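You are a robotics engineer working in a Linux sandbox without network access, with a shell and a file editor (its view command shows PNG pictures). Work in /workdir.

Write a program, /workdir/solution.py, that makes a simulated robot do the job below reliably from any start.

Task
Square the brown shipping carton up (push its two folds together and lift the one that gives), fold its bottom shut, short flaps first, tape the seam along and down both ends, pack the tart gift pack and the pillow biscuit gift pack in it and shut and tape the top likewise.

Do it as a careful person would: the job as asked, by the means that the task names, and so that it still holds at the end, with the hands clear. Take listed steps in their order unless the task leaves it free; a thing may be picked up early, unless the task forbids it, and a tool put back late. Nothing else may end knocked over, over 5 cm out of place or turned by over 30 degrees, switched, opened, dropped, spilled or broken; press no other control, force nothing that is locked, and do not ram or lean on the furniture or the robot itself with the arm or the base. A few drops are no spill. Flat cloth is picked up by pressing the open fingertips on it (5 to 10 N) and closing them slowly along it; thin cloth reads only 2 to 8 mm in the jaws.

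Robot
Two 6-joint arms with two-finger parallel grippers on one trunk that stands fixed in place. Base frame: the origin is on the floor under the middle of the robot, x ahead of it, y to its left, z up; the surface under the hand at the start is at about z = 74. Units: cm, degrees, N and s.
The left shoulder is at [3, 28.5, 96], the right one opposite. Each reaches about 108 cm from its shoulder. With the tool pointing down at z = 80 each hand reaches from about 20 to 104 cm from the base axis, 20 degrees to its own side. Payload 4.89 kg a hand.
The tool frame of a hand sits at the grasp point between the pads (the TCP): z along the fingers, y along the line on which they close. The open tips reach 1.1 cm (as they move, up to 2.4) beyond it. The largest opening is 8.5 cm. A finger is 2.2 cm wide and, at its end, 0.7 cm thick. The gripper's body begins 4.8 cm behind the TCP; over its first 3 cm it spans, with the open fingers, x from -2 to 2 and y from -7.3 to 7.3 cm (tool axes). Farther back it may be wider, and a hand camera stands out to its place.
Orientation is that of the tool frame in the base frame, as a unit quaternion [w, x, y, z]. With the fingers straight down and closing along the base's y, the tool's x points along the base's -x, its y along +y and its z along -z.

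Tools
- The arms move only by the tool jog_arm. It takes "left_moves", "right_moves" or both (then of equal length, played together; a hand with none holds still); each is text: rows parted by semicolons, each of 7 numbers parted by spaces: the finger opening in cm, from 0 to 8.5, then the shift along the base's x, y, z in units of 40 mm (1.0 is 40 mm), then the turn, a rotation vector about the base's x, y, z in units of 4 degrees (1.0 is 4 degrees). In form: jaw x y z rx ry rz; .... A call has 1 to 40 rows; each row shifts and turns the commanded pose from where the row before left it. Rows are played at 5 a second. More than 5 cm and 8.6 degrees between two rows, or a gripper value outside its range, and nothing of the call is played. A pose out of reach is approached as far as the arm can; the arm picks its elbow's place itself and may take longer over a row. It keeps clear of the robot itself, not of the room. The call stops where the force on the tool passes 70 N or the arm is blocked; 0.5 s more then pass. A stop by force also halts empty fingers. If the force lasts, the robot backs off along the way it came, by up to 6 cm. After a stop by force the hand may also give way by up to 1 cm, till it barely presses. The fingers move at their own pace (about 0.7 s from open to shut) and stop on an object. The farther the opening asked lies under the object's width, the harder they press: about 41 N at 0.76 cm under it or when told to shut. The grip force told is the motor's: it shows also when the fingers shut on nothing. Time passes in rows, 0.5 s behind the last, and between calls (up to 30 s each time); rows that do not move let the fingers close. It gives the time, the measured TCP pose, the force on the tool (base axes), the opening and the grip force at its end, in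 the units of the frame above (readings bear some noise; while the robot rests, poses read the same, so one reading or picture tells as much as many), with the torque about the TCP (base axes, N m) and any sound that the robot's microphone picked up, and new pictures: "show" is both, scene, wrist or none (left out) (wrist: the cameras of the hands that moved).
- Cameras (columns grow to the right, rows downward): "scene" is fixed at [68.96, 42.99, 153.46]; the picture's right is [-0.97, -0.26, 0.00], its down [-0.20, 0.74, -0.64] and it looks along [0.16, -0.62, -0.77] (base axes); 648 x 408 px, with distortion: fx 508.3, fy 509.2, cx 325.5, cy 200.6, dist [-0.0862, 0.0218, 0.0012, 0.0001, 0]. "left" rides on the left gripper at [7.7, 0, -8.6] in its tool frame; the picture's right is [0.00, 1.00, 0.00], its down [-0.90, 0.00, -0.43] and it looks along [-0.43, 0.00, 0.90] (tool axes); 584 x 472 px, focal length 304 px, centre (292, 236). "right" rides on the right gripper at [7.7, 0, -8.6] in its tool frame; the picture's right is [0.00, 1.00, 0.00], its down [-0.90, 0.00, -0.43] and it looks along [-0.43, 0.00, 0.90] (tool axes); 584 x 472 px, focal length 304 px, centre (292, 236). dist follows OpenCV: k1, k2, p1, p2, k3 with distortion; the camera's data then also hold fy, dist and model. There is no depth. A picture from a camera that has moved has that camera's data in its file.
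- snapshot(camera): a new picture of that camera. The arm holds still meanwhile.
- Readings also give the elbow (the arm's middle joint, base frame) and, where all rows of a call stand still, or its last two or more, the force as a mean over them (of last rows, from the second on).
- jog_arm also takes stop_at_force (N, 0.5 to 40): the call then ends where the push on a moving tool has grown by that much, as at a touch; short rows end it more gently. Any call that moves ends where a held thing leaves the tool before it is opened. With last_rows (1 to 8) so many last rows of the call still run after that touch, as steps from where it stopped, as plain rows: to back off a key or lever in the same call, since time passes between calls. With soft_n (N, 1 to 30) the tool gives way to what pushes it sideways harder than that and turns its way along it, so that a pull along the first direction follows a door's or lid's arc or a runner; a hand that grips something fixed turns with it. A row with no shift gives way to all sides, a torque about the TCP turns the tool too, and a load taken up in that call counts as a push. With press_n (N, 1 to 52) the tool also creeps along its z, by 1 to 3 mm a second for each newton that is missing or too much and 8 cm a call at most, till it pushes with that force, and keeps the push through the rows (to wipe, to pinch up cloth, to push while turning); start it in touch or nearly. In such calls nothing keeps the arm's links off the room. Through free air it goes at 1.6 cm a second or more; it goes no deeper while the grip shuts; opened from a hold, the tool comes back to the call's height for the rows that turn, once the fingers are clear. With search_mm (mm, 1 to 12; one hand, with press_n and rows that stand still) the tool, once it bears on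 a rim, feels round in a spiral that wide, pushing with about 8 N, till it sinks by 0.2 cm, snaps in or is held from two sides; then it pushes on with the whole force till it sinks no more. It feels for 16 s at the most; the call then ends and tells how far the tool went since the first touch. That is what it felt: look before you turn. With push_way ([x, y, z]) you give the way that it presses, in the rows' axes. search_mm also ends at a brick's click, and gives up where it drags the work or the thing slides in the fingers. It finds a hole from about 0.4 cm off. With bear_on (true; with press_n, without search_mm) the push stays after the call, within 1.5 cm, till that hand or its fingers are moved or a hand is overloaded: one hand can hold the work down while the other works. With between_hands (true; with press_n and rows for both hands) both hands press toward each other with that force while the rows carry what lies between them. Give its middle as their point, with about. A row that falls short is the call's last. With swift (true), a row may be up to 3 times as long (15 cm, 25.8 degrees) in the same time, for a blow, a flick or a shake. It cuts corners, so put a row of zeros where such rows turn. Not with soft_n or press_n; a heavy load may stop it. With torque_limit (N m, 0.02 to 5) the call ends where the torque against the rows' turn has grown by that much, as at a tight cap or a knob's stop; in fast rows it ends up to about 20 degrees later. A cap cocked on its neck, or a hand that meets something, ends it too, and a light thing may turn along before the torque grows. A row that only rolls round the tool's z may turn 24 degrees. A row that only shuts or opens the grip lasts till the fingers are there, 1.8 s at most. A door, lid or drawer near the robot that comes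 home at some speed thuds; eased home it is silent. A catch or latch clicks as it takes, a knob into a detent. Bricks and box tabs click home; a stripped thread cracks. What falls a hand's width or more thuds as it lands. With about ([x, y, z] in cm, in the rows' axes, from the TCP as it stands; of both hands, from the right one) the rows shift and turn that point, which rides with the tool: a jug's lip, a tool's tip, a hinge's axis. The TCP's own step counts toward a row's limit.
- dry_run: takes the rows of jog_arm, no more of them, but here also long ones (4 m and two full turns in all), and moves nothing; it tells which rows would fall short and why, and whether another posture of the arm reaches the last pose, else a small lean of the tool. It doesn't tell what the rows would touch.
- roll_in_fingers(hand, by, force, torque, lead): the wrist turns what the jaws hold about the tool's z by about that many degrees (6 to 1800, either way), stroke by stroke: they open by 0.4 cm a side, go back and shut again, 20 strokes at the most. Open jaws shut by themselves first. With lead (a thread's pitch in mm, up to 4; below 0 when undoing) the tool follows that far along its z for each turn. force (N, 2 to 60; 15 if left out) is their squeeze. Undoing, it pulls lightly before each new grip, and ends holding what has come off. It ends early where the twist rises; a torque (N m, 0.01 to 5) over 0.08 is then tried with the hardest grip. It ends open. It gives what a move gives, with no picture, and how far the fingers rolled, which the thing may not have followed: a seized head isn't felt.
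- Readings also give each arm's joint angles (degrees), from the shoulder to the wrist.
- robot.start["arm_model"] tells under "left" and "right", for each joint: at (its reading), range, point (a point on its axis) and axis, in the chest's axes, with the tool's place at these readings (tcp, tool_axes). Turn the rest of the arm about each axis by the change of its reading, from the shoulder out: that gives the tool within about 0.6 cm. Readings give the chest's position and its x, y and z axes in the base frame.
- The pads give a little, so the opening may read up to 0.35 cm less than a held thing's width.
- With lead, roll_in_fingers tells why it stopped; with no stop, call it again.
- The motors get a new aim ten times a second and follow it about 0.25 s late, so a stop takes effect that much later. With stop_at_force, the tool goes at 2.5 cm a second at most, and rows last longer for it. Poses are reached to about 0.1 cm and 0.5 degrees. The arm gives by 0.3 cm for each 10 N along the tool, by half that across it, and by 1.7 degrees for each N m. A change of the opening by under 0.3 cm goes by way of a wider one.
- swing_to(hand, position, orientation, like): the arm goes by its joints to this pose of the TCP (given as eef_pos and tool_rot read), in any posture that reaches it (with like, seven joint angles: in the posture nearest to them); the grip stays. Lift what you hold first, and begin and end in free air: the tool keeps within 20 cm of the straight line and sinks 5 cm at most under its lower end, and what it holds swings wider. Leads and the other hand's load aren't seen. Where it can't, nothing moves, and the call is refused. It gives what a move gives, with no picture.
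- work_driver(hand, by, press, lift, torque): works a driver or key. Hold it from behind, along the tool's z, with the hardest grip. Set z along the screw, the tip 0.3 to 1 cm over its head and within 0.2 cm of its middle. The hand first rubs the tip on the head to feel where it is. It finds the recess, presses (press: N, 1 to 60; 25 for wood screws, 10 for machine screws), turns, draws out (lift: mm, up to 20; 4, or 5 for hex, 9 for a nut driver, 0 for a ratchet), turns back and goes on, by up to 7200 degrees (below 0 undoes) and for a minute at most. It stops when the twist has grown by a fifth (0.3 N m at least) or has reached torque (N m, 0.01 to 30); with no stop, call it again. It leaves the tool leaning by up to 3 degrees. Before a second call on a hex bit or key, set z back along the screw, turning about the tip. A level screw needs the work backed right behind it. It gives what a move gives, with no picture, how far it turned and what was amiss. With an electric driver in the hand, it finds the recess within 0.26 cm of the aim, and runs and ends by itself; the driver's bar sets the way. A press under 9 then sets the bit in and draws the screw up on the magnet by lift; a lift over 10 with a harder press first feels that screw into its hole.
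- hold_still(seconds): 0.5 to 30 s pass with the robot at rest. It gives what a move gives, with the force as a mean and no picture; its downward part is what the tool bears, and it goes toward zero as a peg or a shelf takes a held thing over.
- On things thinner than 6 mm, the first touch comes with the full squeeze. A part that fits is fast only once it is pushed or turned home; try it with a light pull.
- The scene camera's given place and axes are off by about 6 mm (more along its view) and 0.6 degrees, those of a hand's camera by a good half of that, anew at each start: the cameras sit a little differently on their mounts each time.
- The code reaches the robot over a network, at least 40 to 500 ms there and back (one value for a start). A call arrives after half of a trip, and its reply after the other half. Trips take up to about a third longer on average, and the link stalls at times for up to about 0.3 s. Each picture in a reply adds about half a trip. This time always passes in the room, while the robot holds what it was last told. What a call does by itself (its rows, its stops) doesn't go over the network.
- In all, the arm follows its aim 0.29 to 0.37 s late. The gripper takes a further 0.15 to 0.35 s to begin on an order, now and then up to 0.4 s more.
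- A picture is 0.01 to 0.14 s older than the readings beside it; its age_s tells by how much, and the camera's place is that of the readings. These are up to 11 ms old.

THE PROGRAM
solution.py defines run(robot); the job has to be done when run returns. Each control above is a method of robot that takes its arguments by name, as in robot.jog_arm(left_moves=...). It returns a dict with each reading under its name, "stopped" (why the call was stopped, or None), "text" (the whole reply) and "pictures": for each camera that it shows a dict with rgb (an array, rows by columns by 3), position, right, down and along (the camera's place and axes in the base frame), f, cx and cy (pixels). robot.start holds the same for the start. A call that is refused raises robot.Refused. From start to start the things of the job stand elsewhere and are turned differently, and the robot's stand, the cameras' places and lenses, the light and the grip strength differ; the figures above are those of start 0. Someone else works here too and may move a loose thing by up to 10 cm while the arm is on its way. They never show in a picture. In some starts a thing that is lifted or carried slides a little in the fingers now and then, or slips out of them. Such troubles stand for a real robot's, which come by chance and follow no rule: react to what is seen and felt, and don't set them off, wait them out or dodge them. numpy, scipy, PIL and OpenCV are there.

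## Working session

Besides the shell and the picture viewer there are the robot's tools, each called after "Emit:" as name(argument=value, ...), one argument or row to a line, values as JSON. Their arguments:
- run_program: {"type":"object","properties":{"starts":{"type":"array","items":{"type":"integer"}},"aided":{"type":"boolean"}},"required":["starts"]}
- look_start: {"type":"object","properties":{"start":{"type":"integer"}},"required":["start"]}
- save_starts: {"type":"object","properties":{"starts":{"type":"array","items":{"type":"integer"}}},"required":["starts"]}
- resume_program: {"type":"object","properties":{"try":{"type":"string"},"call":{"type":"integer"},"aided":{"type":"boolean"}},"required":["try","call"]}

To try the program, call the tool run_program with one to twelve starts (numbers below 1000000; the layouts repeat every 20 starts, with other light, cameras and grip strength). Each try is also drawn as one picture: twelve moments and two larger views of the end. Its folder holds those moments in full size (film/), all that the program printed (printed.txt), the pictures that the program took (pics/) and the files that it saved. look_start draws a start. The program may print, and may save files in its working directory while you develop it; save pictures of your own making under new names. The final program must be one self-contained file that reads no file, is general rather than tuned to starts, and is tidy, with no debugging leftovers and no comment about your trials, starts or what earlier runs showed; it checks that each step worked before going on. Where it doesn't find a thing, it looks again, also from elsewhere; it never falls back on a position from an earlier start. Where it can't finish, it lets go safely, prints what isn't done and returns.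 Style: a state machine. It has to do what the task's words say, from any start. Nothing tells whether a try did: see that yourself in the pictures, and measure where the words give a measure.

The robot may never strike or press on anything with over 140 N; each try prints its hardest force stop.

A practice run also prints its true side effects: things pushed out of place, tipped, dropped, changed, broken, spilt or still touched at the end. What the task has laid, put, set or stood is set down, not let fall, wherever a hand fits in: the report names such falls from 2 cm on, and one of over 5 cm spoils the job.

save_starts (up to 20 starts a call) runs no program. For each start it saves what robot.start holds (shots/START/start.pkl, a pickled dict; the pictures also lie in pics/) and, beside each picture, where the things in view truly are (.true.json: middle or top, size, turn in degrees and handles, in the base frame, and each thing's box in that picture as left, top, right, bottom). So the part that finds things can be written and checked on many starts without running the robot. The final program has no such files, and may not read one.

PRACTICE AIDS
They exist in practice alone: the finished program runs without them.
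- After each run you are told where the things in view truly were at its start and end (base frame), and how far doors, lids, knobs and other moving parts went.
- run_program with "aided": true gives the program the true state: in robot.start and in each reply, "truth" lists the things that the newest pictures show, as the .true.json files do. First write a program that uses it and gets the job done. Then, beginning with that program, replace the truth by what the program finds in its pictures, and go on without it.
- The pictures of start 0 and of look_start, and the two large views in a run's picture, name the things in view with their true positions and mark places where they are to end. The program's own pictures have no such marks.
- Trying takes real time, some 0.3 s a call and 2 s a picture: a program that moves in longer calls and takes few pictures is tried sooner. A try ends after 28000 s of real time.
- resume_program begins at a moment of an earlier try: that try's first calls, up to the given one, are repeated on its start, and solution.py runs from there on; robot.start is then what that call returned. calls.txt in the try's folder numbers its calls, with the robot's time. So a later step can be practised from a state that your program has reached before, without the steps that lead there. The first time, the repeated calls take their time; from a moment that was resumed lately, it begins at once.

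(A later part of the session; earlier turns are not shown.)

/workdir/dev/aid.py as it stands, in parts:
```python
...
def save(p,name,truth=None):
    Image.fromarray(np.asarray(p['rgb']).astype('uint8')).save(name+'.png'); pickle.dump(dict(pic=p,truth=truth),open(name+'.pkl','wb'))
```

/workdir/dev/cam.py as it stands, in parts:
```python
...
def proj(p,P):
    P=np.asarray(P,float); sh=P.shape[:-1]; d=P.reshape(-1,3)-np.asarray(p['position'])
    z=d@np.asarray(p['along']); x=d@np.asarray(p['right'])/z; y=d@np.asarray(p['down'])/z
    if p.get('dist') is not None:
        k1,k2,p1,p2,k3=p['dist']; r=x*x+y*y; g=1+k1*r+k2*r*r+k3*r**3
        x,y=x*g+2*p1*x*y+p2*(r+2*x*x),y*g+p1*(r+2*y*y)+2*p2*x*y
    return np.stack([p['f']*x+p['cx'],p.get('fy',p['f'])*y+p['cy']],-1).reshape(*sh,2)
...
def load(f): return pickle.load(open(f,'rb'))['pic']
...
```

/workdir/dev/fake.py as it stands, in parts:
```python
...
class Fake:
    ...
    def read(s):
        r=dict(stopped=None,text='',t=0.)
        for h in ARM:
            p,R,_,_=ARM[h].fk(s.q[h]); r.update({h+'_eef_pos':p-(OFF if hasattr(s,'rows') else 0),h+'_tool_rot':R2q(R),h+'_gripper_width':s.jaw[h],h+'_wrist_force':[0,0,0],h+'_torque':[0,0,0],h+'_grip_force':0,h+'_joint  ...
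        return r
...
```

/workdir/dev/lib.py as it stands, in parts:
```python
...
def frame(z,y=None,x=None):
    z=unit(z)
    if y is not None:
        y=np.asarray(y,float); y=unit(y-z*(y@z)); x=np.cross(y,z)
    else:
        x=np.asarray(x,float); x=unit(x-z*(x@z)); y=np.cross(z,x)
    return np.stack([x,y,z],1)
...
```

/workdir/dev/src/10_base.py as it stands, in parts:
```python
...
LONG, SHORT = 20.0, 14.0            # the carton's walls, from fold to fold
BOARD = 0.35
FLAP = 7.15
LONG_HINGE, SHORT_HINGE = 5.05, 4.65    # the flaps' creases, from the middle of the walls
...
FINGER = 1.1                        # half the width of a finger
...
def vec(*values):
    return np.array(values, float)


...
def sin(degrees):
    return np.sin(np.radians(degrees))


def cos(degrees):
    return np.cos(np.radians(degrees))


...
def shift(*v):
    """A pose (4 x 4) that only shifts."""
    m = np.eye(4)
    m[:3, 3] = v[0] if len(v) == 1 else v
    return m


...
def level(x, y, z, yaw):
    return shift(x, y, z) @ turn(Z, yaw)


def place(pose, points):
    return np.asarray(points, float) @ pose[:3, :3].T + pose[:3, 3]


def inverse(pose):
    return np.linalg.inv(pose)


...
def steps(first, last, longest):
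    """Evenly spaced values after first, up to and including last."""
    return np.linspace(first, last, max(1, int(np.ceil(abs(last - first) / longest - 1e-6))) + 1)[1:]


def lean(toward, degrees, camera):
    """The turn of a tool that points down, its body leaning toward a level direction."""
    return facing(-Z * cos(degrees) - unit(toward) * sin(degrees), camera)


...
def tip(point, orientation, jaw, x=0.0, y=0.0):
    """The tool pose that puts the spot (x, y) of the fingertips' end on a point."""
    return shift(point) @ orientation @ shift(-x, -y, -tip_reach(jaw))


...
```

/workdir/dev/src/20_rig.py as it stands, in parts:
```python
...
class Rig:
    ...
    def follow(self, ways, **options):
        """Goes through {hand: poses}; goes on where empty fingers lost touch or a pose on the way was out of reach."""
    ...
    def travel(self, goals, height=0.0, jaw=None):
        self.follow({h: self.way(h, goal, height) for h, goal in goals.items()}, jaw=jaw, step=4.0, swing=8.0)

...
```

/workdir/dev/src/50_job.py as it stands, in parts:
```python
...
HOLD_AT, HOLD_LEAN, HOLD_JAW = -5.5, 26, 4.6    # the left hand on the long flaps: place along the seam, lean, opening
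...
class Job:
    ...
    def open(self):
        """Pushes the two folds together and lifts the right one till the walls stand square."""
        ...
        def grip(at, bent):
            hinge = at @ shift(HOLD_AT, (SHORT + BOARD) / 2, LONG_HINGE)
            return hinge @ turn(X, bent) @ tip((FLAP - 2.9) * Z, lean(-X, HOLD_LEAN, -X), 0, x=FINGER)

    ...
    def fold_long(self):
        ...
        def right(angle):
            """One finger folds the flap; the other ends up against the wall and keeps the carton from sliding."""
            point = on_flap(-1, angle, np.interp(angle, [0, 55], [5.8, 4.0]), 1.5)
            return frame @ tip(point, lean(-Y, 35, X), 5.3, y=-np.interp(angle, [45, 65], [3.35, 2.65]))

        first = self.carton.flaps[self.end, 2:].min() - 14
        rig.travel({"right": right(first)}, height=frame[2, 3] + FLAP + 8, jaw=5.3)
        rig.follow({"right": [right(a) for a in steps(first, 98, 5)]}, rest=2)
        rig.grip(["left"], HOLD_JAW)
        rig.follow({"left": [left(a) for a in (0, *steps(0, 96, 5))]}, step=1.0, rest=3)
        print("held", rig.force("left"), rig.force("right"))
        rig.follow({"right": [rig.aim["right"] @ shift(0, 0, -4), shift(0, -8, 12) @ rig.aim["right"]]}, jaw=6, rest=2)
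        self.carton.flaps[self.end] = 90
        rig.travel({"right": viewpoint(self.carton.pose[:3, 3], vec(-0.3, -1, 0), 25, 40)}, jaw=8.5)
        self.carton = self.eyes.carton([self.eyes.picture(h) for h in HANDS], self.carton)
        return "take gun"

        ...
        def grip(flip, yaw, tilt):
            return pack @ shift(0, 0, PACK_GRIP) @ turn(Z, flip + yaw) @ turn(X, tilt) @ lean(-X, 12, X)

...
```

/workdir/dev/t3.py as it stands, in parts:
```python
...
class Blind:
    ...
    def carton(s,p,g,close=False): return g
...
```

```bash
cd /workdir/dev; sed -n 420,560p src/50_job.py; cat build.py aid.py truth.py
```

```text
        """Clamps the long walls between the hands and rolls the carton over by a quarter."""
        rig = self.rig
        carton = self.carton
        axis = carton.pose[:3, 1] * np.sign(carton.pose[1, 1])
        yaw = np.degrees(np.arctan2(-axis[0], axis[1]))
        bottom = carton.pose[:3, 2]
        start = level(*(carton.pose[:3, 3] + bottom * (1.0 if bottom[2] > 0.7 else -2.0)), yaw)
        inside = inverse(start) @ carton.pose

        def hands(frame, half):
            return {h: frame @ turn(Y, -57) @ tip(SIDE[h] * half * Y, lean(SIDE[h] * Y, degrees, SIDE[h] * Y), 6, x=-FINGER)
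                    for h, degrees in zip(HANDS, (48, 30))}

        wall = SHORT / 2 + BOARD
        rig.travel(hands(start, wall + 2.5), height=carton.boards()[..., 2].max() + 5, jaw=6)
        self.glance()
        rig.go(**hands(start, wall + 0.8), step=1.0)
        if not rig.move(**hands(start, wall - 1.0), step=0.2, stop_at_force=4):
            raise Trouble("the carton was not felt between the hands")
        half = np.mean([SIDE[h] * place(inverse(start) @ rig.aim[h], [-FINGER, 0, tip_reach(6)])[1] for h in HANDS])
        rig.go(**hands(start, half - 0.45), rest=3)
        print("clamp", half, rig.force("left"), rig.force("right"))

        goal = self.near_place(-6) @ turn(Y, 90) @ inside
        way = [carton.posed(blend(carton.pose, goal, t)).resting(min(1, 10 * t)) for t in steps(0, 1, 0.05)]
        rig.follow(each([hands(c.pose @ inverse(inside), half - 0.45) for c in way]), rest=2)
        print("clamp", half, rig.force("left"), rig.force("right"))
        self.carton = way[-1].resting()
        last = self.carton.pose @ inverse(inside)
        rig.move(**hands(last, half - 0.45), step=0.3, rest=2)
        rig.move(**hands(last, wall + 2.5), jaw=6.6, step=0.5)
        self.look_at_carton()
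        if self.carton.pose[2, 2] > -0.7:
            return "turn over"
        self.end = 1
        return "spread"

    def spread(self):
        """Bends the long top flaps outward, to let the hand and its camera in."""
        rig = self.rig
        frame = self.carton.footing() @ shift(0, 0, LONG_HINGE)

        def hands(angle):
            point = vec(0, SHORT / 2 + 5.6 * sin(angle), 5.6 * cos(angle))
            return {h: frame @ tip(point * [1, SIDE[h], 1], lean(SIDE[h] * Y, degrees, SIDE[h] * Y), 0, x=FINGER)
                    for h, degrees in zip(HANDS, (20, 10))}

        rig.travel(raised(hands(-16), 5), height=frame[2, 3] + FLAP + 6, jaw=0)
        self.glance()
        rig.go(**hands(-16))
        rig.go(**each([hands(a) for a in steps(-16, 55, 6)]), rest=10)
        rig.go(**each([hands(a) for a in steps(55, 10, 8)]))
        self.carton.flaps[1, 2:] = -27
        return "take pack"

    def pack_grip(self, pack):
        """The left hand's grip on a pack that leaves the most room to the joints and to the other things."""
        obstacles = [self.carton.boards().reshape(-1, 3), self.carton.boards().mean(1)]
        obstacles += [place(self.packs[n], CORNERS * PACK / 2) for n in self.to_pack[1:]]
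        obstacles += [[(self.table[0] + 36 + 0.65 * z, self.table[1] + y, TABLE + z)
                       for y in range(36, 51, 2) for z in range(0, 27, 2)]]
        obstacles = np.vstack(obstacles)
        hand = np.array([(0, 5.5, -5), (0, -5.5, -5), (8, 0, -10), (-4, 0, -10), (0, 0, -14), (0, 0, -20)], float)

        def grip(flip, yaw, tilt):
            return pack @ shift(0, 0, PACK_GRIP) @ turn(Z, flip + yaw) @ turn(X, tilt) @ lean(-X, 12, X)

        def cost(choice):
            pose = grip(*choice)
            gap = np.linalg.norm(place(pose, hand)[:, None] - obstacles, axis=2).min()
            spare = self.rig.arms["left"].spare(shift(0, 0, 7) @ pose)
            return abs(choice[1]) + abs(choice[2]) + 20 * max(0, 4.5 - gap) + 5 * max(0, 10 - spare) + 500 * (spare < 0)

        return grip(*min(itertools.product((0, 180), (0, -12, 12), (0, -10, 10, -20, 20)), key=cost))

    def take_pack(self):
        rig = self.rig
        self.look_at_carton()
        name = self.to_pack[0]
        middle = self.packs[name][:3, 3]
        toward = unit((rig.arms["left"].points[0] - middle) * [1, 1, 0])
        rig.travel({"left": viewpoint(middle, toward, 22, 32)}, height=TABLE + 24)
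        self.packs[name] = self.eyes.pack([self.eyes.picture("left")], name, self.packs[name])
        grip = self.pack_grip(self.packs[name])
        rig.travel({"left": shift(0, 0, 7) @ grip}, height=TABLE + 20)
        seen, self.packs[name] = self.packs[name], self.eyes.pack([self.eyes.picture("left")], name, self.packs[name])
        if np.linalg.norm(seen[:3, 3] - self.packs[name][:3, 3]) > 1.0:
            raise Moved("the %s pack has been moved" % name)
        rig.go(left=grip, step=1.0)
        rig.grip(["left"], 4.2, rest=8)
        rig.holds["left"] = name + " pack"
        rig.go(left=shift(0, 0, 5) @ grip, step=1.0, rest=2)
        print("pack", rig.width("left"), rig.force("left"), rig.now["left_grip_force"])
        if not 5.0 < rig.width("left") < 6.2:
            raise Trouble("the %s pack is not in the fingers" % name)
        return "put pack"

    def put_pack(self):
        rig = self.rig
        offset, tilt = (5.0, 20) if len(self.to_pack) == 2 else (-2.4, 0)
        frame = self.carton.footing()
        floor = TABLE + 2 * BOARD
        height = PACK[2] / 2 * cos(tilt) + PACK[1] / 2 * sin(tilt)
        pack = level(*place(frame, [offset, 0, 0])[:2], floor + height, heading(frame)) @ turn(Y, -tilt) @ turn(Z, -90)
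        goal = pack @ shift(0, 0, PACK_GRIP) @ lean(-X, 12, X)
        above = rig.arms["left"].within_reach(shift(16 * Z - 0.6 * offset * frame[:3, 0]) @ goal)
        rig.travel({"left": above}, height=TABLE + 25)
        self.eyes.pack([self.eyes.picture("left")], self.to_pack[0], None)
        rig.go(left=shift(0, 0, 5) @ goal, step=1.0)
        rig.touch("left", shift(0, 0, -1.5) @ goal, force=4)
        print("put", rig.aim["left"][2, 3] - goal[2, 3], rig.force("left"))
        rig.holds["left"] = None
        rig.grip(["left"], 6.6)
        rig.go(left=[rig.aim["left"] @ shift(0, 0, -4), shift(0, 0, 3) @ above], step=1.0)
        self.packs[self.to_pack.pop(0)] = pack
        return "take pack" if self.to_pack else "align"

    def finish(self):
        return None


def run(robot):
    job = Job(robot)
    state = "survey"
    while state:
        state = getattr(job, state.replace(" ", "_"))()
"""build.py: final; build.py dev [r=RUN:CALL] [u=STATE] [real] [extra.py]"""
import sys,glob
src=''.join(open(f).read() for f in sorted(glob.glob('/workdir/dev/src/*.py')))
A=sys.argv[1:]
if A:
    o=dict(a.split('=') for a in A if '=' in a); res=None
    if 'r' in o:
        run,call=o['r'].split(':'); run,_,st=run.partition('_'); d=glob.glob('/workdir/runs/%03d_start%s'%(int(run),st or '*'))[0]; res=glob.glob(d+'/state_%s.pkl'%call)[0]
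    src+='\n\nRESUME=%r; UNTIL=%r; TRUE_EYES=%r; TRACE=%r\n'%(res,o.get('u','').replace('_',' '),'real' not in A,o.get('t','').replace('_',' ').split(','))
    src+=''.join(open(f).read()+'\n' for f in ['/workdir/dev/aid.py','/workdir/dev/truth.py']+[a for a in A if a.endswith('.py')])
open('/workdir/solution.py','w').write(src)
import pickle, sys
from PIL import Image
np.set_printoptions(precision=2, suppress=True, linewidth=200)
class Spy:
    """wraps robot: logs calls, collects truth"""
    def __init__(s,robot): s.r=robot; s.start=robot.start; s.Refused=robot.Refused; s.T={}; s.ever={}; s.last=robot.start; s.n=0; s.trace=False; s.take(robot.start)
    def take(s,r):
        for t in r.get('truth') or []: s.T[t['name'].replace('brown shipping carton','C')]=s.ever[t['name']]=t
        if 'left_eef_pos' in r: s.last=r
        return r
    def __getattr__(s,name):
        def f(**k):
            r=s.take(getattr(s.r,name)(**k)); s.n+=1
            if name in('jog_arm','swing_to'):
                known=('t:','left_','right_','chest','picture','stopped','left joints','right joints','stops so far','hardest press')+(('heard: rip',) if 'snap' not in r['text'] else ())
                ex=' | '.join(l for l in r['text'].split('\n') if l and not l.startswith(known))[:260]
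                st=r['stopped'] or ''
                if 'changed by as much' in st: st='touch'
                if ex or (st and st!='touch'): print('  !%d'%s.n,st[:110],ex)
                if s.trace: s.traced(r)
            return r
        return f
    def traced(s,r):
        n=s.n; T=s.see(('scene',),'t%03d'%n); K=s.K(); o='  t%d'%n
        if K is not None:
            o+=' K%s y%.0f z%.2f a%.0f '%(K[:3,3].round(1),heading(K),K[2,2],s.ang)+' '.join('%s=%.0f'%(k[2].upper()+k.split()[2][0],t['now']) for k,t in sorted(T.items()) if 'flap' in k and abs(t['now'])>3)
        f=lambda h:np.array(r.get(h+'_mean force',r[h+'_wrist_force'])).round(0).astype(int).tolist()
        g=T.get('blue tape gun')
        if g and r['right_gripper_width']<3 and g['centre'][2]>79:
            w,x,y,z=r['right_tool_rot']; m=shift(r['right_eef_pos']); m[:3,:3]=Rotation.from_quat([x,y,z,w]).as_matrix(); G=m@inverse(GUN_GRIP)
            o+=' gun%s'%(place(inverse(G),g['centre'])-[-13.95,4.9,0]).round(1)
        for k,nm in NAMES.items():
            if nm in T and s.trace in('take pack','put pack'): o+=' %s%s t%d'%(k[0],np.round(T[nm]['centre'],1),T[nm]['tilt'])
        print(o,'L',f('left'),'R',f('right'))
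    def see(s,cams=('scene',),name=None):
        s.T={}
        for c in cams:
            r=s.snapshot(camera=c)
            if name: save(r['pictures'][c],name+('_'+c[0] if len(cams)>1 else ''),r.get('truth'))
        return s.T
    def state(s,tag='',cams=('scene',),name=None):
        T=s.see(cams,name); c=T.get('C')
        w=[t['now'] for k,t in T.items() if k in('C left wall','C right wall')]+[180-t['now'] for k,t in T.items() if k=='C back wall']
        fl=' '.join('%s=%.0f'%(k[2].upper()+k.split()[2][0],t['now']) for k,t in sorted(T.items()) if 'flap' in k and abs(t['now'])>.5)
        K=s.K()
        print('#%d %s:'%(s.n,tag),'ang',w[:1],fl,'' if K is None else 'K %s x%s z%s'%(K[:3,3].round(1),K[:3,0].round(2),K[:3,2].round(2)))
    def K(s):
        """tube frame from whatever parts are seen: x to right wall, y to back wall, z to bottom"""
        T=s.T; w=[t['now'] for k,t in T.items() if k in('C left wall','C right wall')]+[180-t['now'] for k,t in T.items() if k=='C back wall']
        if not w: return None
        a=w[0]; d=vec(cos(a),sin(a),0); n=vec(-sin(a),cos(a),0)
        W={'front':(-7*d-.175*Y,5.05,Y),'back':(7*d+.175*Y,5.05,-Y),'left':(-10*X+.175*n,4.65,-n),'right':(10*X-.175*n,4.65,n)}
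        P=[];Q=[]
        for k,(c,h,inw) in W.items():
            t=T.get('C' if k=='front' else 'C %s wall'%k)
            if t: P.append(c); Q.append(t['centre'])
            for e,g in(('bottom',1),('top',-1)):
                t=T.get('C %s %s flap'%(k,e))
                if t: P+= [c+g*h*Z, c+g*(h+3.6*cos(t['now']))*Z+3.6*sin(t['now'])*inw]; Q+=[t['pivot'],t['centre']]
        P=np.array(P);Q=np.array(Q)
        if len(P)<3 or np.linalg.svd(P-P.mean(0))[1][1]<1: return None
        R,_=Rotation.align_vectors(Q-Q.mean(0),P-P.mean(0)); K=np.eye(4); K[:3,:3]=R.as_matrix(); K[:3,3]=Q.mean(0)-K[:3,:3]@P.mean(0); s.ang=a
        return K
    def feel(s,tag='',hs=HANDS):
        r=s.last
        print('#%d %s t=%.0f'%(s.n,tag,r['t']),*['%s p%s F%s T%s w%.2f'%(h[0].upper(),np.round(r[h+'_eef_pos'],1),np.array(r[h+'_wrist_force']),np.array(r[h+'_torque']),r[h+'_gripper_width']) for h in hs])
def save(p,name,truth=None):
    Image.fromarray(np.asarray(p['rgb']).astype('uint8')).save(name+'.png'); pickle.dump(dict(pic=p,truth=truth),open(name+'.pkl','wb'))
import os
class TruthEyes:
    def __init__(s,robot): s.robot=robot; s.job=None
    def picture(s,camera):
        r=s.robot.snapshot(camera=camera); p=dict(r['pictures'][camera]); p['truth']=r.get('truth'); p['name']=camera
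        p['tools']={h:s.job.rig.pose(h) for h in HANDS}; p['jaws']={h:s.job.rig.width(h) for h in HANDS}; p['joints']={h:s.job.rig.now[h+'_joint angles'] for h in HANDS}
        return p
    def keep(s,kind,pictures,**k):
        s.robot.T={}
        for p in pictures: s.robot.take(p)
        pickle.dump(dict(kind=kind,pictures=pictures,state=s.job.state,**k),open('see_%03d_%s.pkl'%(s.robot.n,kind),'wb'))
    def thing(s,n):
        if n not in s.robot.T: s.robot.snapshot(camera='scene')
        t=s.robot.T.get(n) or s.robot.ever[n]; return level(*t['centre'],t['yaw'])
    def true_carton(s,guess,close=False):
        K=s.robot.K()
        if K is None: s.robot.snapshot(camera='scene'); K=s.robot.K()
        if K is None and (guess is None or guess.angle<10):
            c=s.robot.T.get('C') or s.robot.ever['brown shipping carton']; m=place(level(*c['centre'],c['yaw']),[7,0,0]); K=lying(m[0],m[1],c['yaw'],2).pose; s.robot.ang=2
        if K is None: print('carton unseen'); return guess
        F=np.zeros((2,4)) if guess is None else guess.flaps.copy()
        for e,en in enumerate(('bottom','top')):
            for i,w in enumerate(('left','right','front','back')):
                t=s.robot.T.get('C %s %s flap'%(w,en))
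                if t: F[e,i]=t['now']
        if not close: print('#%d see'%s.robot.n,K[:3,3].round(1),'x',K[:3,0].round(2),'z',K[:3,2].round(2),'a%.0f'%s.robot.ang,F.round().astype(int).tolist())
        return Carton(K,s.robot.ang,F)
    def everything(s,pictures):
        s.keep('all',pictures); g=s.thing('blue tape gun')
        return vec(g[0,3]-15.3,g[1,3]),g@shift(13.95,-4.9,0),s.true_carton(None),{k:s.thing(n) for k,n in NAMES.items()}
    def carton(s,pictures,guess,close=False):
        s.keep('glance' if close else 'carton',pictures,guess=(guess.pose,guess.angle,guess.flaps)); return s.true_carton(guess,close)
    def gun(s,pictures,guess):
        s.keep('gun',pictures,guess=guess); return s.thing('blue tape gun')@shift(13.95,-4.9,0)
    def pack(s,pictures,name,guess):
        s.keep('pack',pictures,guess=guess,name=name); return s.thing(NAMES[name])
    def held_gun(s,p,guess,carton):
        s.keep('held',[p],guess=guess,carton=(carton.pose,carton.angle,carton.flaps)); t=s.robot.see(('right','scene')).get('blue tape gun')
        if not t: print('gun unseen'); return guess
        c=place(inverse(guess),t['centre'])-[-13.95,4.9,0]; h=place(inverse(guess),t['handles'][0])-[-23.2,3.1,0]
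        return guess@shift(-13.95+c[0],0,c[2])@turn(Y,-np.degrees((c[2]-h[2])/9.25))@shift(13.95,0,0)
    def __getattr__(s,n):
        def f(p,*a):
            s.keep(n,p if isinstance(p,list) else [p],args=[(x.pose,x.angle,x.flaps) if isinstance(x,Carton) else x for x in a])
        return f
NAMES={'tart':'tart gift pack','pillow':'pillow biscuit gift pack'}
def run(robot):
    spy=Spy(robot); state='survey'; n=0
    if RESUME:
        d=pickle.load(open(RESUME,'rb')); spy.start=dict(spy.start); spy.start['arm_model']=d['model']; spy.start['chest position']=d['chest']
        if 'left_eef_pos' not in spy.start: spy.start.update(d['now']); spy.last=spy.start
    job=Job(spy)
    if TRUE_EYES: job.eyes=TruthEyes(spy); job.eyes.job=job
    if RESUME:
        d=pickle.load(open(RESUME,'rb')); spy.n=d.pop('n'); state=d.pop('state'); job.rig.aim=d.pop('aim'); job.rig.jaw=d.pop('jaw'); d.pop('now')
        d['carton']=Carton(*d['carton']); r=d.pop('roller',None); job.__dict__.update(d); state={'tape':'tape far end'}.get(state,state)
        if r: job.roller=Roller(job.rig,job.carton); job.roller.__dict__.update(r)
    else: job.model=robot.start['arm_model']; job.chest=robot.start['chest position']
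    import builtins; log=open('log.txt','w'); out=[]
    def say(*a):
        builtins.print(*a,file=log,flush=True); l=' '.join(map(str,a))
        if not l.startswith(('roll','#','held','clamp','pack','put','grip','==')) or 'end:' in l: builtins.print(l[:300])
    globals()['print']=say
    while state and state!=UNTIL:
        job.state=state; spy.trace=state in TRACE and state
        if job.carton is not None:
            d={k:v for k,v in job.__dict__.items() if k not in('rig','eyes')}; c=job.carton
            d.update(roller=job.roller and {k:v for k,v in job.roller.__dict__.items() if k!='rig'},carton=(c.pose,c.angle,c.flaps),n=spy.n,aim=job.rig.aim,now={k:v for k,v in job.rig.now.items() if k not in('pictures','truth')},jaw=job.rig.jaw); pickle.dump(d,open('state_%d.pkl'%spy.n,'wb'))
        print('== %s @%d t%.0f'%(state,spy.n,spy.last['t']))
        try: state=getattr(job,state.replace(' ','_'))()
        except Trouble as e:
            print('TROUBLE',state,e); spy.feel(); spy.state('end',('scene','left','right'),'trouble%d'%spy.n); n+=1
            print({k:(t['centre'],t['yaw'],t.get('tilt')) for k,t in spy.T.items() if k[0]!='C' and 'leaf' not in k})
            if n>4: return
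            if isinstance(e,Moved):
                if state in('turn over','spread'): job.look_at_carton()
                if state=='open': state='lay out'
                if state=='fold short': state='align'
            elif isinstance(e,Dropped) and 'pack' in state: state='take pack'
            else: return
```

```bash
cd /workdir; ls runs/031_start22; cat runs/031_start22/log.txt | tail -60 | cut -c1-260; cat dev/cam.py dev/sees.py dev/mont.py; cat /tmp/q.py
```

```text
calls.txt
film
film.png
log.txt
pics
printed.txt
see_069_carton.pkl
see_072_glance.pkl
see_080_carton.pkl
see_094_carton.pkl
see_096_gun.pkl
see_098_gun.pkl
see_104_held.pkl
solution.py
state_101.pkl
state_116.pkl
state_127.pkl
state_65.pkl
state_94.pkl
t066.pkl
t066.png
t070.pkl
t070.png
t073.pkl
t073.png
t075.pkl
t075.png
t077.pkl
t077.png
t081.pkl
t081.png
t083.pkl
t083.png
t085.pkl
t085.png
t087.pkl
t087.png
t089.pkl
t089.png
t091.pkl
t091.png
trouble137_l.pkl
trouble137_l.png
trouble137_r.pkl
trouble137_r.png
trouble137_s.pkl
trouble137_s.png
== fold long @65 t172
  t66 K[ 66.6 -23.2  86.1] y-27 z1.00 a90 Lb=87 Rb=86 L [0, 0, 0] R [0, 1, 0]
#69 see [ 66.6 -23.2  86.1] x [ 0.89 -0.45  0.  ] z [-0.  0.  1.] a90 [[87, 86, 0, 0], [0, 0, 1, 0]]
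  t70 K[ 66.6 -23.2  86.1] y-27 z1.00 a90 Lb=87 Rb=86 L [0, 0, 1] R [0, 0, 0]
  t73 K[ 66.6 -23.2  86.1] y-27 z1.00 a90 Lb=87 Rb=86 L [0, 0, 0] R [1, 0, 0]
  t75 K[ 66.4 -23.3  86.1] y-26 z1.00 a90 Lb=87 Rb=86 L [0, 0, 0] R [0, 0, 0]
  t77 K[ 65.8 -23.1  86.1] y-33 z1.00 a89 Lb=87 Rb=86 L [0, 0, 0] R [0, 0, 0]
#80 see [ 65.8 -23.1  86.1] x [ 0.84 -0.54 -0.  ] z [-0. -0.  1.] a89 [[87, 86, 0, 0], [0, 0, 1, 0]]
  t81 K[ 65.7 -23.1  86.1] y-33 z1.00 a89 Lb=87 Rb=86 L [0, 0, 1] R [0, 0, 0]
  t83 K[ 65.8 -22.9  86.1] y-32 z1.00 a88 Fb=48 Lb=88 Rb=86 L [1, 2, 0] R [-1, -2, 10]
  t85 K[ 66.  -22.6  86.1] y-32 z1.00 a88 Bt=3 Fb=46 Lb=88 Rb=86 L [0, 1, 0] R [-1, -2, 9]
  t87 K[ 65.7 -22.7  86.1] y-30 z1.00 a87 Bb=90 Fb=74 Lb=90 Rb=90 L [4, 1, 10] R [-1, -1, 3]
held [4.29 0.73 9.72] [-1.26 -1.27  2.8 ]
  t89 K[ 65.7 -22.8  86.1] y-30 z1.00 a87 Bb=90 Fb=74 Lb=90 Rb=90 L [2, 1, 9] R [0, 0, 0]
  t91 K[ 65.7 -22.8  86.1] y-30 z1.00 a87 Bb=90 Fb=74 Lb=90 Rb=90 L [2, 0, 10] R [0, 0, 1]
#94 see [ 65.7 -22.8  86.1] x [ 0.87 -0.5   0.  ] z [-0.  0.  1.] a87 [[90, 90, 74, 90], [0, 0, 2, 0]]
== take gun @94 t223
== tape far end @101 t241
grip 36.7 (array([-0.03,  0.  ,  0.11]), array([ 0. , -1.3,  0. ]))
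roll [ 11.7  -5.  -30. ] [-0.9  0.1  0. ] [0.8 0.  0. ]  2.19 T0.29
roll [ 11.7  -5.  -30. ] [-4.8 -0.   0.1] [0.32 0.   0.  ] rip 2.19 T0.90
roll [ 11.7  -3.  -30. ] [-4.8  0.3  0.7] [0.24 0.   0.  ] rip 2.19 T0.87
roll [ 11.7  -1.1 -30. ] [-4.8  0.4  0.5] [0.16 0.   0.  ] rip 2.19 T0.96
roll [ 11.7  -0.3 -30. ] [-5.5  0.3 -2.8] [0.08 0.   0.  ]  2.19 T0.52
roll [ 11.7   0.2 -30. ] [-2.4  0.  -1. ] [0.08 0.   0.  ]  2.19 T0.34
roll [ 11.7   0.6 -30. ] [-0.4 -0.4 -0. ] [0.08 0.   0.  ]  2.19 T0.12
roll [  9.9   1.4 -10. ] [-4.5  0.3 -7.7] [ 0.08  0.   -0.2 ]  2.19 T0.24
== tape seam @116 t275
roll [ 7.5  1.4 -8.5] [-11.7  -0.9 -13.4] [ 0.08  0.   -0.19]  2.25 T1.57
roll [ 5.   1.4 -6. ] [-12.1  -2.2 -11.8] [0.08 0.   0.06]  2.52 T2.18
roll [ 2.5  1.4 -3.5] [-11.1  -0.6  -6.7] [0.08 0.   0.23]  2.71 T2.07
roll [-1.   1.4  0. ] [-0.  -0.  -0.3] [0.08 0.   0.2 ]  2.18 T0.08
roll [-1.   1.4  0. ] [-0.9 -0.  -4.9] [ 0.08  0.   -0.  ]  2.18 T0.12
roll [-1.   1.4  0. ] [-1.3  0.1 -8.3] [ 0.08  0.   -0.08]  2.18 T0.21
  !125  heard: snap
roll [-4.   1.4 24.8] [-1.2 -0.5 -8.7] [ 0.08  0.   -0.05] snap 2.18 T0.48
roll [-6.5  1.4 45.4] [-1.3 -0.5 -7.5] [ 0.08  0.   -0.01]  2.18 T0.88
roll [-9.   1.4 66. ] [-3.  -4.5 -9.1] [ 0.08  0.   -0.  ]  2.18 T1.34
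== tape near end @127 t321
roll [-10.    1.4  66. ] [-1.1 -1.7 -6.9] [0.08 0.   0.17]  2.18 T0.98
roll [-10.5   1.4  66. ] [-0.9 -1.1 -7. ] [0.08 0.   0.17]  2.18 T0.93
roll [-11.    1.4  66. ] [-1.3 -1.1 -7.5] [0.08 0.   0.17]  2.18 T1.14
roll [-11.5   1.4  66. ] [-1.5 -1.4 -7.5] [0.08 0.   0.17]  2.18 T1.06
roll [-12.    1.4  66. ] [-1.2 -1.1 -7.1] [0.08 0.   0.17]  2.18 T1.06
roll [-12.5   1.4  66. ] [-1.5 -1.2 -7. ] [0.08 0.   0.17]  2.18 T1.12
roll [-13.    1.4  66. ] [-1.5 -1.2 -7.5] [0.08 0.   0.17]  2.18 T1.10
roll [-13.5   1.4  66. ] [-0.7  1.  -5.5] [0.08 0.   0.17]  2.18 T0.68
roll [-14.    1.4  66. ] [-0.7  0.5 -5.2] [0.08 0.   0.17]  2.18 T0.65
roll [-14.5   1.4  66. ] [-0.2 -0.4 -5.1] [0.08 0.   0.17]  2.18 T0.56
TROUBLE tape near end the carton's edge was not felt
#137  t=339 L p[ 66.6 -17.2  93.6] F[-0.5  2.6  6.7] T[ 0.06  0.19 -0.08] w5.32 R p[ 37.4  -6.9 103.2] F[-0.4  0.5  1.4] T[-0.2  -0.51  0.13] w2.18
#140 end: ang [87.3] Bb=90 Bt=-1 Fb=32 Lb=91 Rb=90 K [ 61.5 -20.9  86.1] x[ 0.73 -0.68 -0.  ] z[-0. -0.  1.]
{'tart gift pack': ([59.0, -0.4, 75.9], 1.0, 0), 'pillow biscuit gift pack': ([77.1, -0.5, 75.9], -107.0, 0), 'blue tape gun': ([43.2, -10.0, 102.3], -30.0, 89)}
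import numpy as np, cv2, pickle
def ray(p,uv):
    uv=np.atleast_2d(np.asarray(uv,float))
    K=np.array([[p['f'],0,p['cx']],[0,p.get('fy',p['f']),p['cy']],[0,0,1]])
    n=cv2.undistortPoints(uv.reshape(-1,1,2),K,np.asarray(p.get('dist',np.zeros(5)),float)).reshape(-1,2)
    return n[:,:1]*np.asarray(p['right'])+n[:,1:]*np.asarray(p['down'])+np.asarray(p['along'])
def onz(p,uv,z):
    d=ray(p,uv); o=np.asarray(p['position']); return o+d*((z-o[2])/d[:,2])[:,None]
def proj(p,P):
    P=np.asarray(P,float); sh=P.shape[:-1]; d=P.reshape(-1,3)-np.asarray(p['position'])
    z=d@np.asarray(p['along']); x=d@np.asarray(p['right'])/z; y=d@np.asarray(p['down'])/z
    if p.get('dist') is not None:
        k1,k2,p1,p2,k3=p['dist']; r=x*x+y*y; g=1+k1*r+k2*r*r+k3*r**3
        x,y=x*g+2*p1*x*y+p2*(r+2*x*x),y*g+p1*(r+2*y*y)+2*p2*x*y
    return np.stack([p['f']*x+p['cx'],p.get('fy',p['f'])*y+p['cy']],-1).reshape(*sh,2)
def ortho(p,x0,x1,y0,y1,z,res,grid=0):
    # up in the picture = +x, left = +y
    xs=np.arange(x1,x0,-res); ys=np.arange(y1,y0,-res)
    X,Y=np.meshgrid(xs,ys,indexing='ij'); uv=proj(p,np.stack([X,Y,X*0+z],-1)).astype('float32')
    im=cv2.remap(np.asarray(p['rgb']).astype('uint8'),uv[...,0],uv[...,1],cv2.INTER_CUBIC)
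    if grid:
        o=im.copy()
        for x in np.arange(np.ceil(x0/grid)*grid,x1,grid):
            r=int(round((x1-x)/res)); cv2.line(o,(0,r),(im.shape[1],r),(255,255,0),1); cv2.putText(im,'%g'%x,(0,r),0,.4,(255,255,255))
        for y in np.arange(np.ceil(y0/grid)*grid,y1,grid):
            c=int(round((y1-y)/res)); cv2.line(o,(c,0),(c,im.shape[0]),(255,255,0),1); cv2.putText(im,'%g'%y,(c,10),0,.4,(255,255,255))
        im=cv2.addWeighted(o,.3,im,.7,0)
    return im
def load(f): return pickle.load(open(f,'rb'))['pic']
def plane(p,o,ea,eb,a0,a1,b0,b1,res,grid=0,gain=1.):
    # picture right = ea, picture up = eb
    As=np.arange(a0,a1,res); Bs=np.arange(b1,b0,-res)
    Bb,Aa=np.meshgrid(Bs,As,indexing='ij'); P=np.asarray(o)+Aa[...,None]*np.asarray(ea)+Bb[...,None]*np.asarray(eb)
    uv=proj(p,P).astype('float32')
    im=cv2.remap(np.asarray(p['rgb']).astype('uint8'),uv[...,0],uv[...,1],cv2.INTER_CUBIC)
    im=(255*np.clip(im/255.,0,1)**(1/gain)).astype('uint8')
    if grid:
        q=im.copy()
        for x in np.arange(np.ceil(b0/grid)*grid,b1,grid):
            r=int(round((b1-x)/res)); cv2.line(q,(0,r),(im.shape[1],r),(255,255,0),1); cv2.putText(im,'%g'%x,(0,r),0,.4,(255,255,255))
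        for y in np.arange(np.ceil(a0/grid)*grid,a1,grid):
            c=int(round((y-a0)/res)); cv2.line(q,(c,0),(c,im.shape[0]),(255,255,0),1); cv2.putText(im,'%g'%y,(c,10),0,.4,(255,255,255))
        im=cv2.addWeighted(q,.25,im,.75,0)
    return im
"""sees.py cols scale see_files... -> v/m.png"""
import pickle,sys,numpy as np
from PIL import Image
sys.path.insert(0,'/workdir/dev')
from mont import mont
out=[]
for f in sys.argv[3:]:
    if f.endswith('.png'): out.append(f); continue
    d=pickle.load(open(f,'rb'))
    for p in d['pictures']:
        o='/workdir/v/%s_%s_%s.png'%(f.split('/')[-2][:3],f.split('/')[-1][4:-4],p['name'][0]); Image.fromarray(np.asarray(p['rgb']).astype('uint8')).save(o); out.append(o)
mont(out,'/workdir/v/m.png',int(sys.argv[1]),float(sys.argv[2]))
import sys
from PIL import Image, ImageDraw
def mont(files,out,cols=3,scale=1.0):
    ims=[Image.open(f).convert('RGB') for f in files]
    ims=[i.resize((int(i.width*scale),int(i.height*scale)),Image.LANCZOS) for i in ims]
    w=max(i.width for i in ims); h=max(i.height for i in ims)
    cols=min(cols,len(ims))
    W=Image.new('RGB',(w*cols,h*((len(ims)+cols-1)//cols)))
    for k,(i,f) in enumerate(zip(ims,files)):
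        ImageDraw.Draw(i).text((3,3),f.split('/')[-1],fill=(255,255,0)); W.paste(i,((k%cols)*w,(k//cols)*h))
    W.save(out)
if __name__=='__main__':
    mont(sys.argv[3:],'/workdir/v/m.png',int(sys.argv[1]),float(sys.argv[2]))
import sys; sys.path.insert(0,'/workdir/dev')
from fake import *
G=load(); globals().update({k:v for k,v in G.items() if not k.startswith('__')})
```

```bash
cd /workdir; sed -n 80,90p runs/031_start22/calls.txt | cut -c1-700; python3 - <<'E'
import sys; sys.path.insert(0,'/workdir/dev')
from cam import *
from PIL import Image
ims=[]
for n in ('081','083','087'):
    d=pickle.load(open('/workdir/runs/031_start22/t%s.pkl'%n,'rb')); p=d['pic']
    u,v=proj(p,np.array([65.8,-25,95.]))
    ims.append(np.array(Image.fromarray(np.asarray(p['rgb']).astype('uint8')).crop((int(u-70),int(v-80),int(u+70),int(v+60))).resize((560,560),Image.LANCZOS)))
Image.fromarray(np.hstack(ims)).save('/workdir/v/m.png')
E
```

```text
80 192.0 s snapshot
81 197.8 s jog_arm
82 198.0 s snapshot
83 204.4 s jog_arm
84 204.6 s snapshot
85 207.9 s jog_arm
86 208.1 s snapshot
87 214.6 s jog_arm
88 214.8 s snapshot
89 217.7 s jog_arm
90 218.0 s snapshot
```

View /workdir/v/m.png

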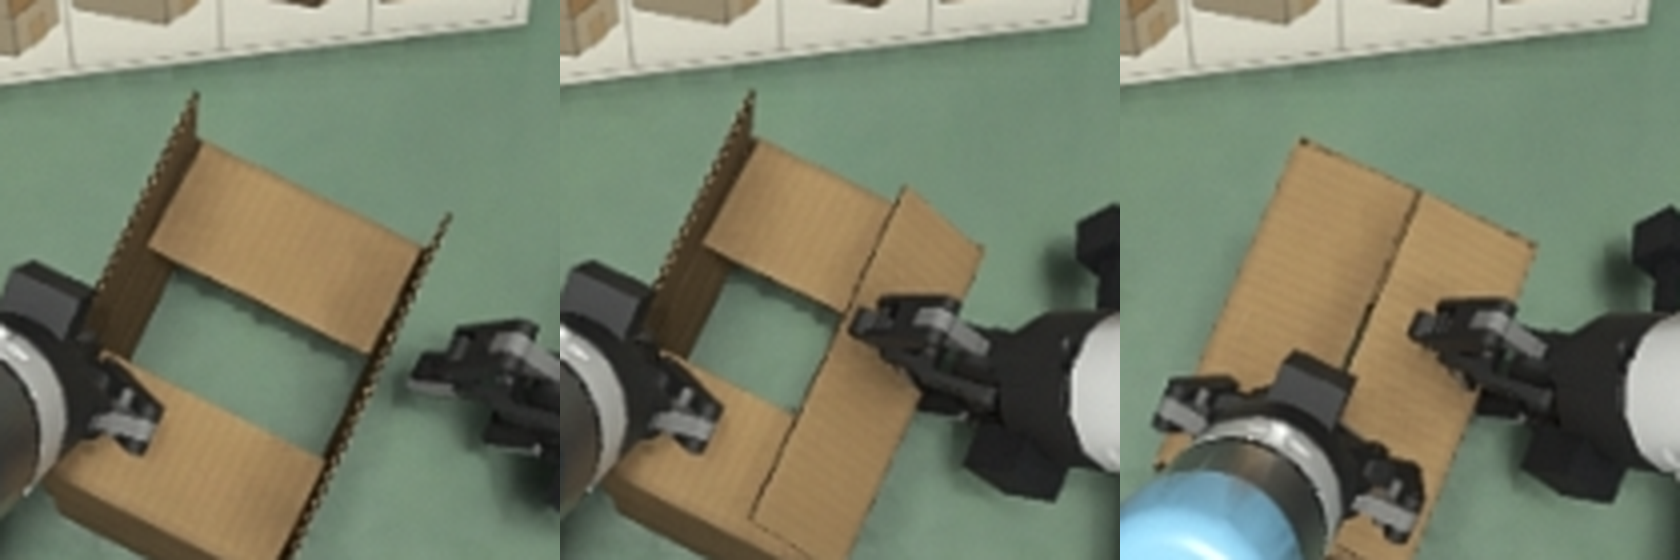

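```bash
cd /workdir; python3 - <<'E'
exec(open('/tmp/q.py').read())
from cam import *
from PIL import Image, ImageDraw
K=level(65.8,-23.1,86.1,-32.7); frame=K@shift(0,0,LONG_HINGE)
def on_flap(sign, angle, radius, x):
    return vec(x, sign * ((SHORT + BOARD) / 2 - radius * sin(angle) + BOARD / 2 * cos(angle)), radius * cos(angle) + BOARD / 2 * sin(angle))
def right(angle):
    point = on_flap(-1, angle, np.interp(angle, [0, 55], [5.8, 4.0]), 1.5)
    return frame @ tip(point, lean(-Y, 35, X), 5.3, y=-np.interp(angle, [45, 65], [3.35, 2.65]))
ims=[]
for n,a in (('081',-13),('083',98),('087',98)):
    d=pickle.load(open('/workdir/runs/031_start22/t%s.pkl'%n,'rb')); p=d['pic']
    u,v=proj(p,np.array([65.8,-25,95.]))
    x0,y0=int(u-70),int(v-80)
    im=Image.fromarray(np.asarray(p['rgb']).astype('uint8')).crop((x0,y0,x0+140,y0+140)).resize((560,560),Image.LANCZOS); dr=ImageDraw.Draw(im)
    T=right(a); print(T[:3,3], place(inverse(frame)@T,[[0,-2.65,2.05],[0,2.65,2.05]]))
    for s,c in((-1,'red'),(1,'yellow')):
        q=(proj(p,place(T,[[0,s*2.65,2.05],[0,s*2.65,-1.7]]))-[x0,y0]+.5)*4; dr.line(q.ravel().tolist(),fill=c,width=2); dr.ellipse([q[0,0]-3,q[0,1]-3,q[0,0]+3,q[0,1]+3],fill=c)
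    ims.append(np.array(im))
    print([(t['name'][22:],t['now'],t['centre']) for t in d['truth'] if 'bottom' in t['name']], p['position'])
Image.fromarray(np.hstack(ims)).save('/workdir/v/m.png')
E
```

```text
[ 60.28 -34.48  96.5 ] [[  1.5   -9.21   5.19]
 [  1.5  -13.55   2.15]]
[('front bottom flap', 0.2, [61.7, -29.0, 94.8]), ('back bottom flap', 0.0, [69.7, -17.1, 94.8]), ('left bottom flap', 87.0, [60.1, -19.5, 91.0]), ('right bottom flap', 85.6, [71.3, -26.6, 91.1])] [ 45.52 -15.04 173.55]
[ 63.54 -29.4   90.91] [[ 1.5  -3.18 -0.4 ]
 [ 1.5  -7.52 -3.44]]
[('front bottom flap', 47.8, [63.2, -26.6, 93.6]), ('back bottom flap', 0.5, [69.8, -17.0, 94.8]), ('right bottom flap', 85.6, [71.5, -26.3, 91.1]), ('left bottom flap', 88.2, [60.2, -19.5, 90.9])] [ 45.52 -15.04 173.55]
[ 63.54 -29.4   90.91] [[ 1.5  -3.18 -0.4 ]
 [ 1.5  -7.52 -3.44]]
[('left bottom flap', 89.6, [59.9, -19.6, 90.8]), ('front bottom flap', 73.8, [63.6, -25.8, 92.2]), ('back bottom flap', 89.8, [67.8, -19.8, 91.2]), ('right bottom flap', 89.7, [71.5, -25.9, 90.8])] [ 45.52 -15.04 173.55]
```

View /workdir/v/m.png

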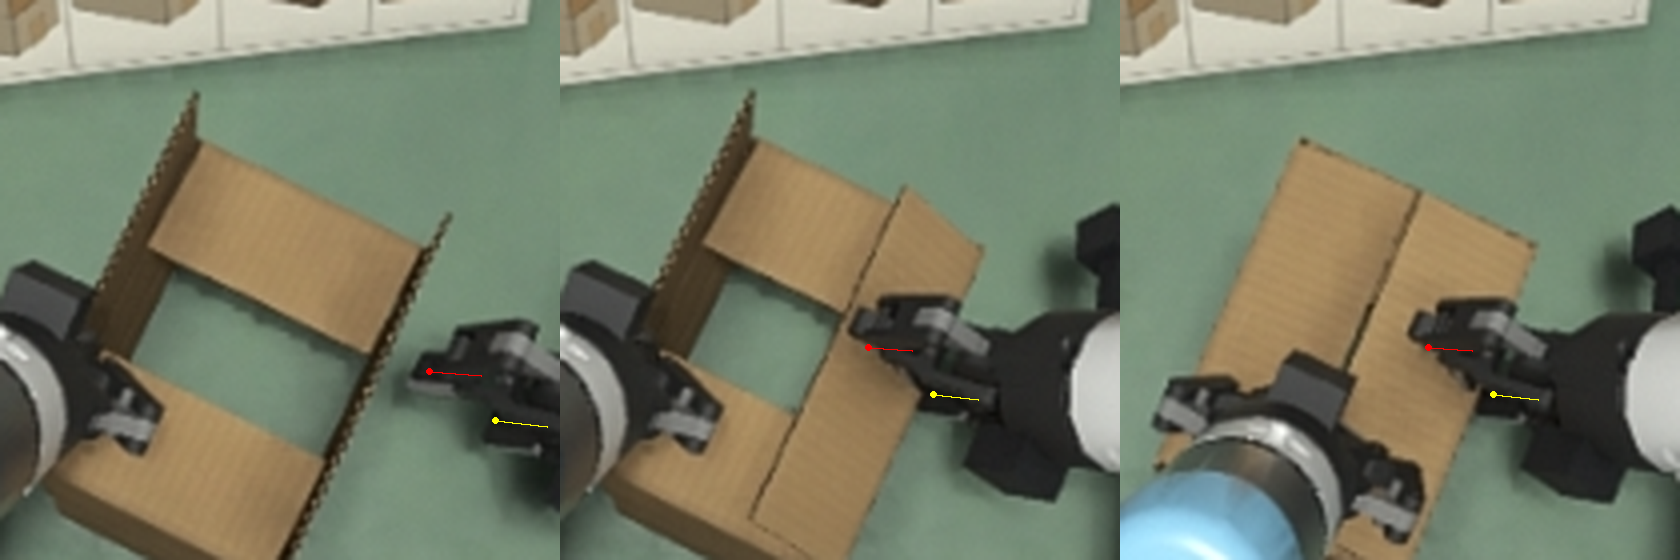

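```bash
cd /workdir; python3 dev/sees.py 2 1.3 runs/031_start22/see_094_carton.pkl; python3 - <<'E'
import pickle
d=pickle.load(open('/workdir/runs/031_start22/t087.pkl','rb'))
for t in d['truth']:
    if 'bottom' in t['name']: print(t)
E
```

```text
{'name': 'brown shipping carton left bottom flap', 'centre': [59.9, -19.6, 90.8], 'handles': [[63.4, -19.2, 90.9]], 'moves': 'turns', 'axis': [0.54, 0.84, 0.0], 'pivot': [56.9, -17.6, 90.8], 'now': 89.6, 'shut_open': [90.0, 0.0]}
{'name': 'brown shipping carton front bottom flap', 'centre': [63.6, -25.8, 92.2], 'handles': [[62.1, -21.9, 93.0]], 'moves': 'turns', 'axis': [-0.87, 0.5, 0.0], 'pivot': [61.9, -28.8, 91.2], 'now': 73.8, 'shut_open': [90.0, 0.0]}
{'name': 'brown shipping carton back bottom flap', 'centre': [67.8, -19.8, 91.2], 'handles': [[69.3, -23.8, 91.2]], 'moves': 'turns', 'axis': [0.87, -0.5, 0.0], 'pivot': [69.6, -16.7, 91.2], 'now': 89.8, 'shut_open': [90.0, 0.0]}
{'name': 'brown shipping carton right bottom flap', 'centre': [71.5, -25.9, 90.8], 'handles': [[68.0, -26.3, 90.9]], 'moves': 'turns', 'axis': [-0.54, -0.84, 0.0], 'pivot': [74.5, -27.8, 90.8], 'now': 89.7, 'shut_open': [90.0, 0.0]}
```

View /workdir/v/m.png

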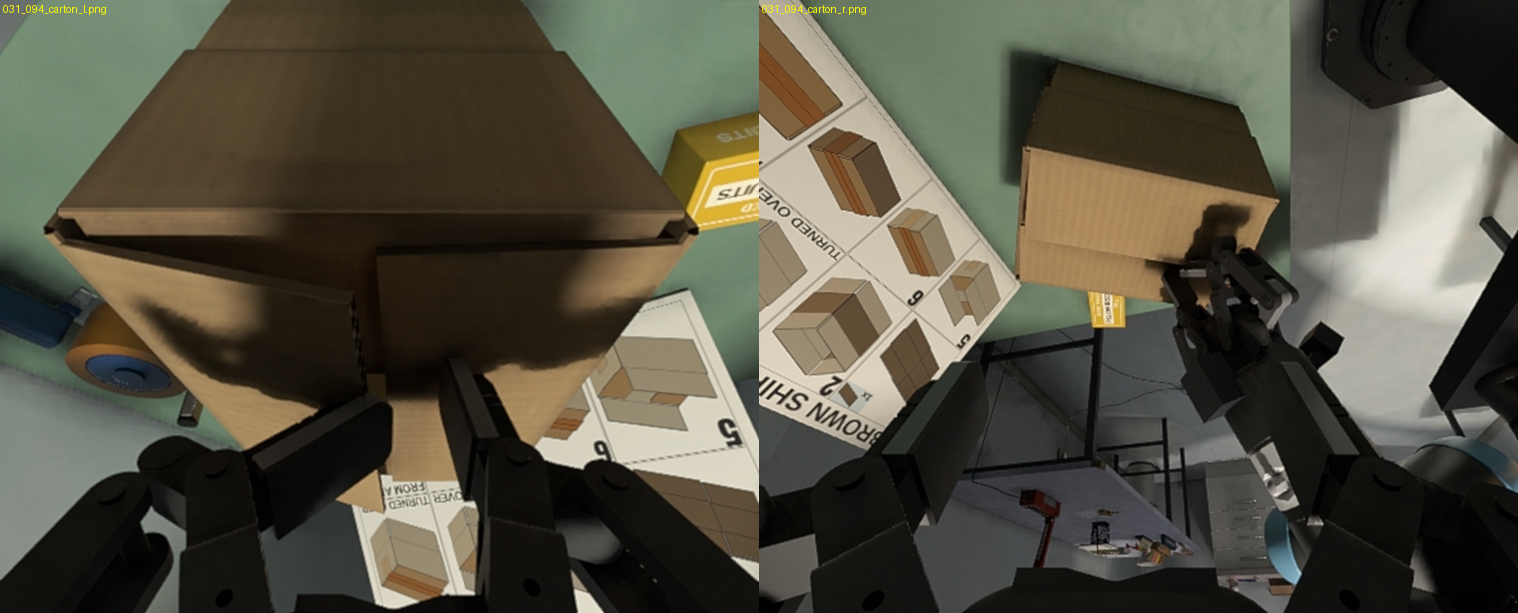

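```bash
cd /workdir/dev; python3 - <<'E'
f='src/50_job.py'; s=open(f).read()
a=s.index('        def right(angle):\n            """One finger folds'); b=s.index('        rig.grip(["left"], HOLD_JAW)')
s=s[:a]+'''        def right(angle):
            point = on_flap(-1, angle, np.interp(angle, [0, 55], [5.5, 4.0]), 1.5)
            return frame @ tip(point, lean(-Y, 35, -Y), 0, x=FINGER * np.clip((angle - 55) / 10, -1, 1))

        first = self.carton.flaps[self.end, 2:].min() - 14
        rig.travel({"right": right(first)}, height=frame[2, 3] + FLAP + 8, jaw=0)
        rig.follow({"right": [right(a) for a in steps(first, 101, 5)]}, rest=2)
'''+s[b:]
s=s.replace('''shift(0, -8, 12) @ rig.aim["right"]]}, jaw=6, rest=2)''','''shift(0, -8, 12) @ rig.aim["right"]]}, rest=2)''')
open(f,'w').write(s)
E
python3 build.py dev
```

```text
(no output)
```

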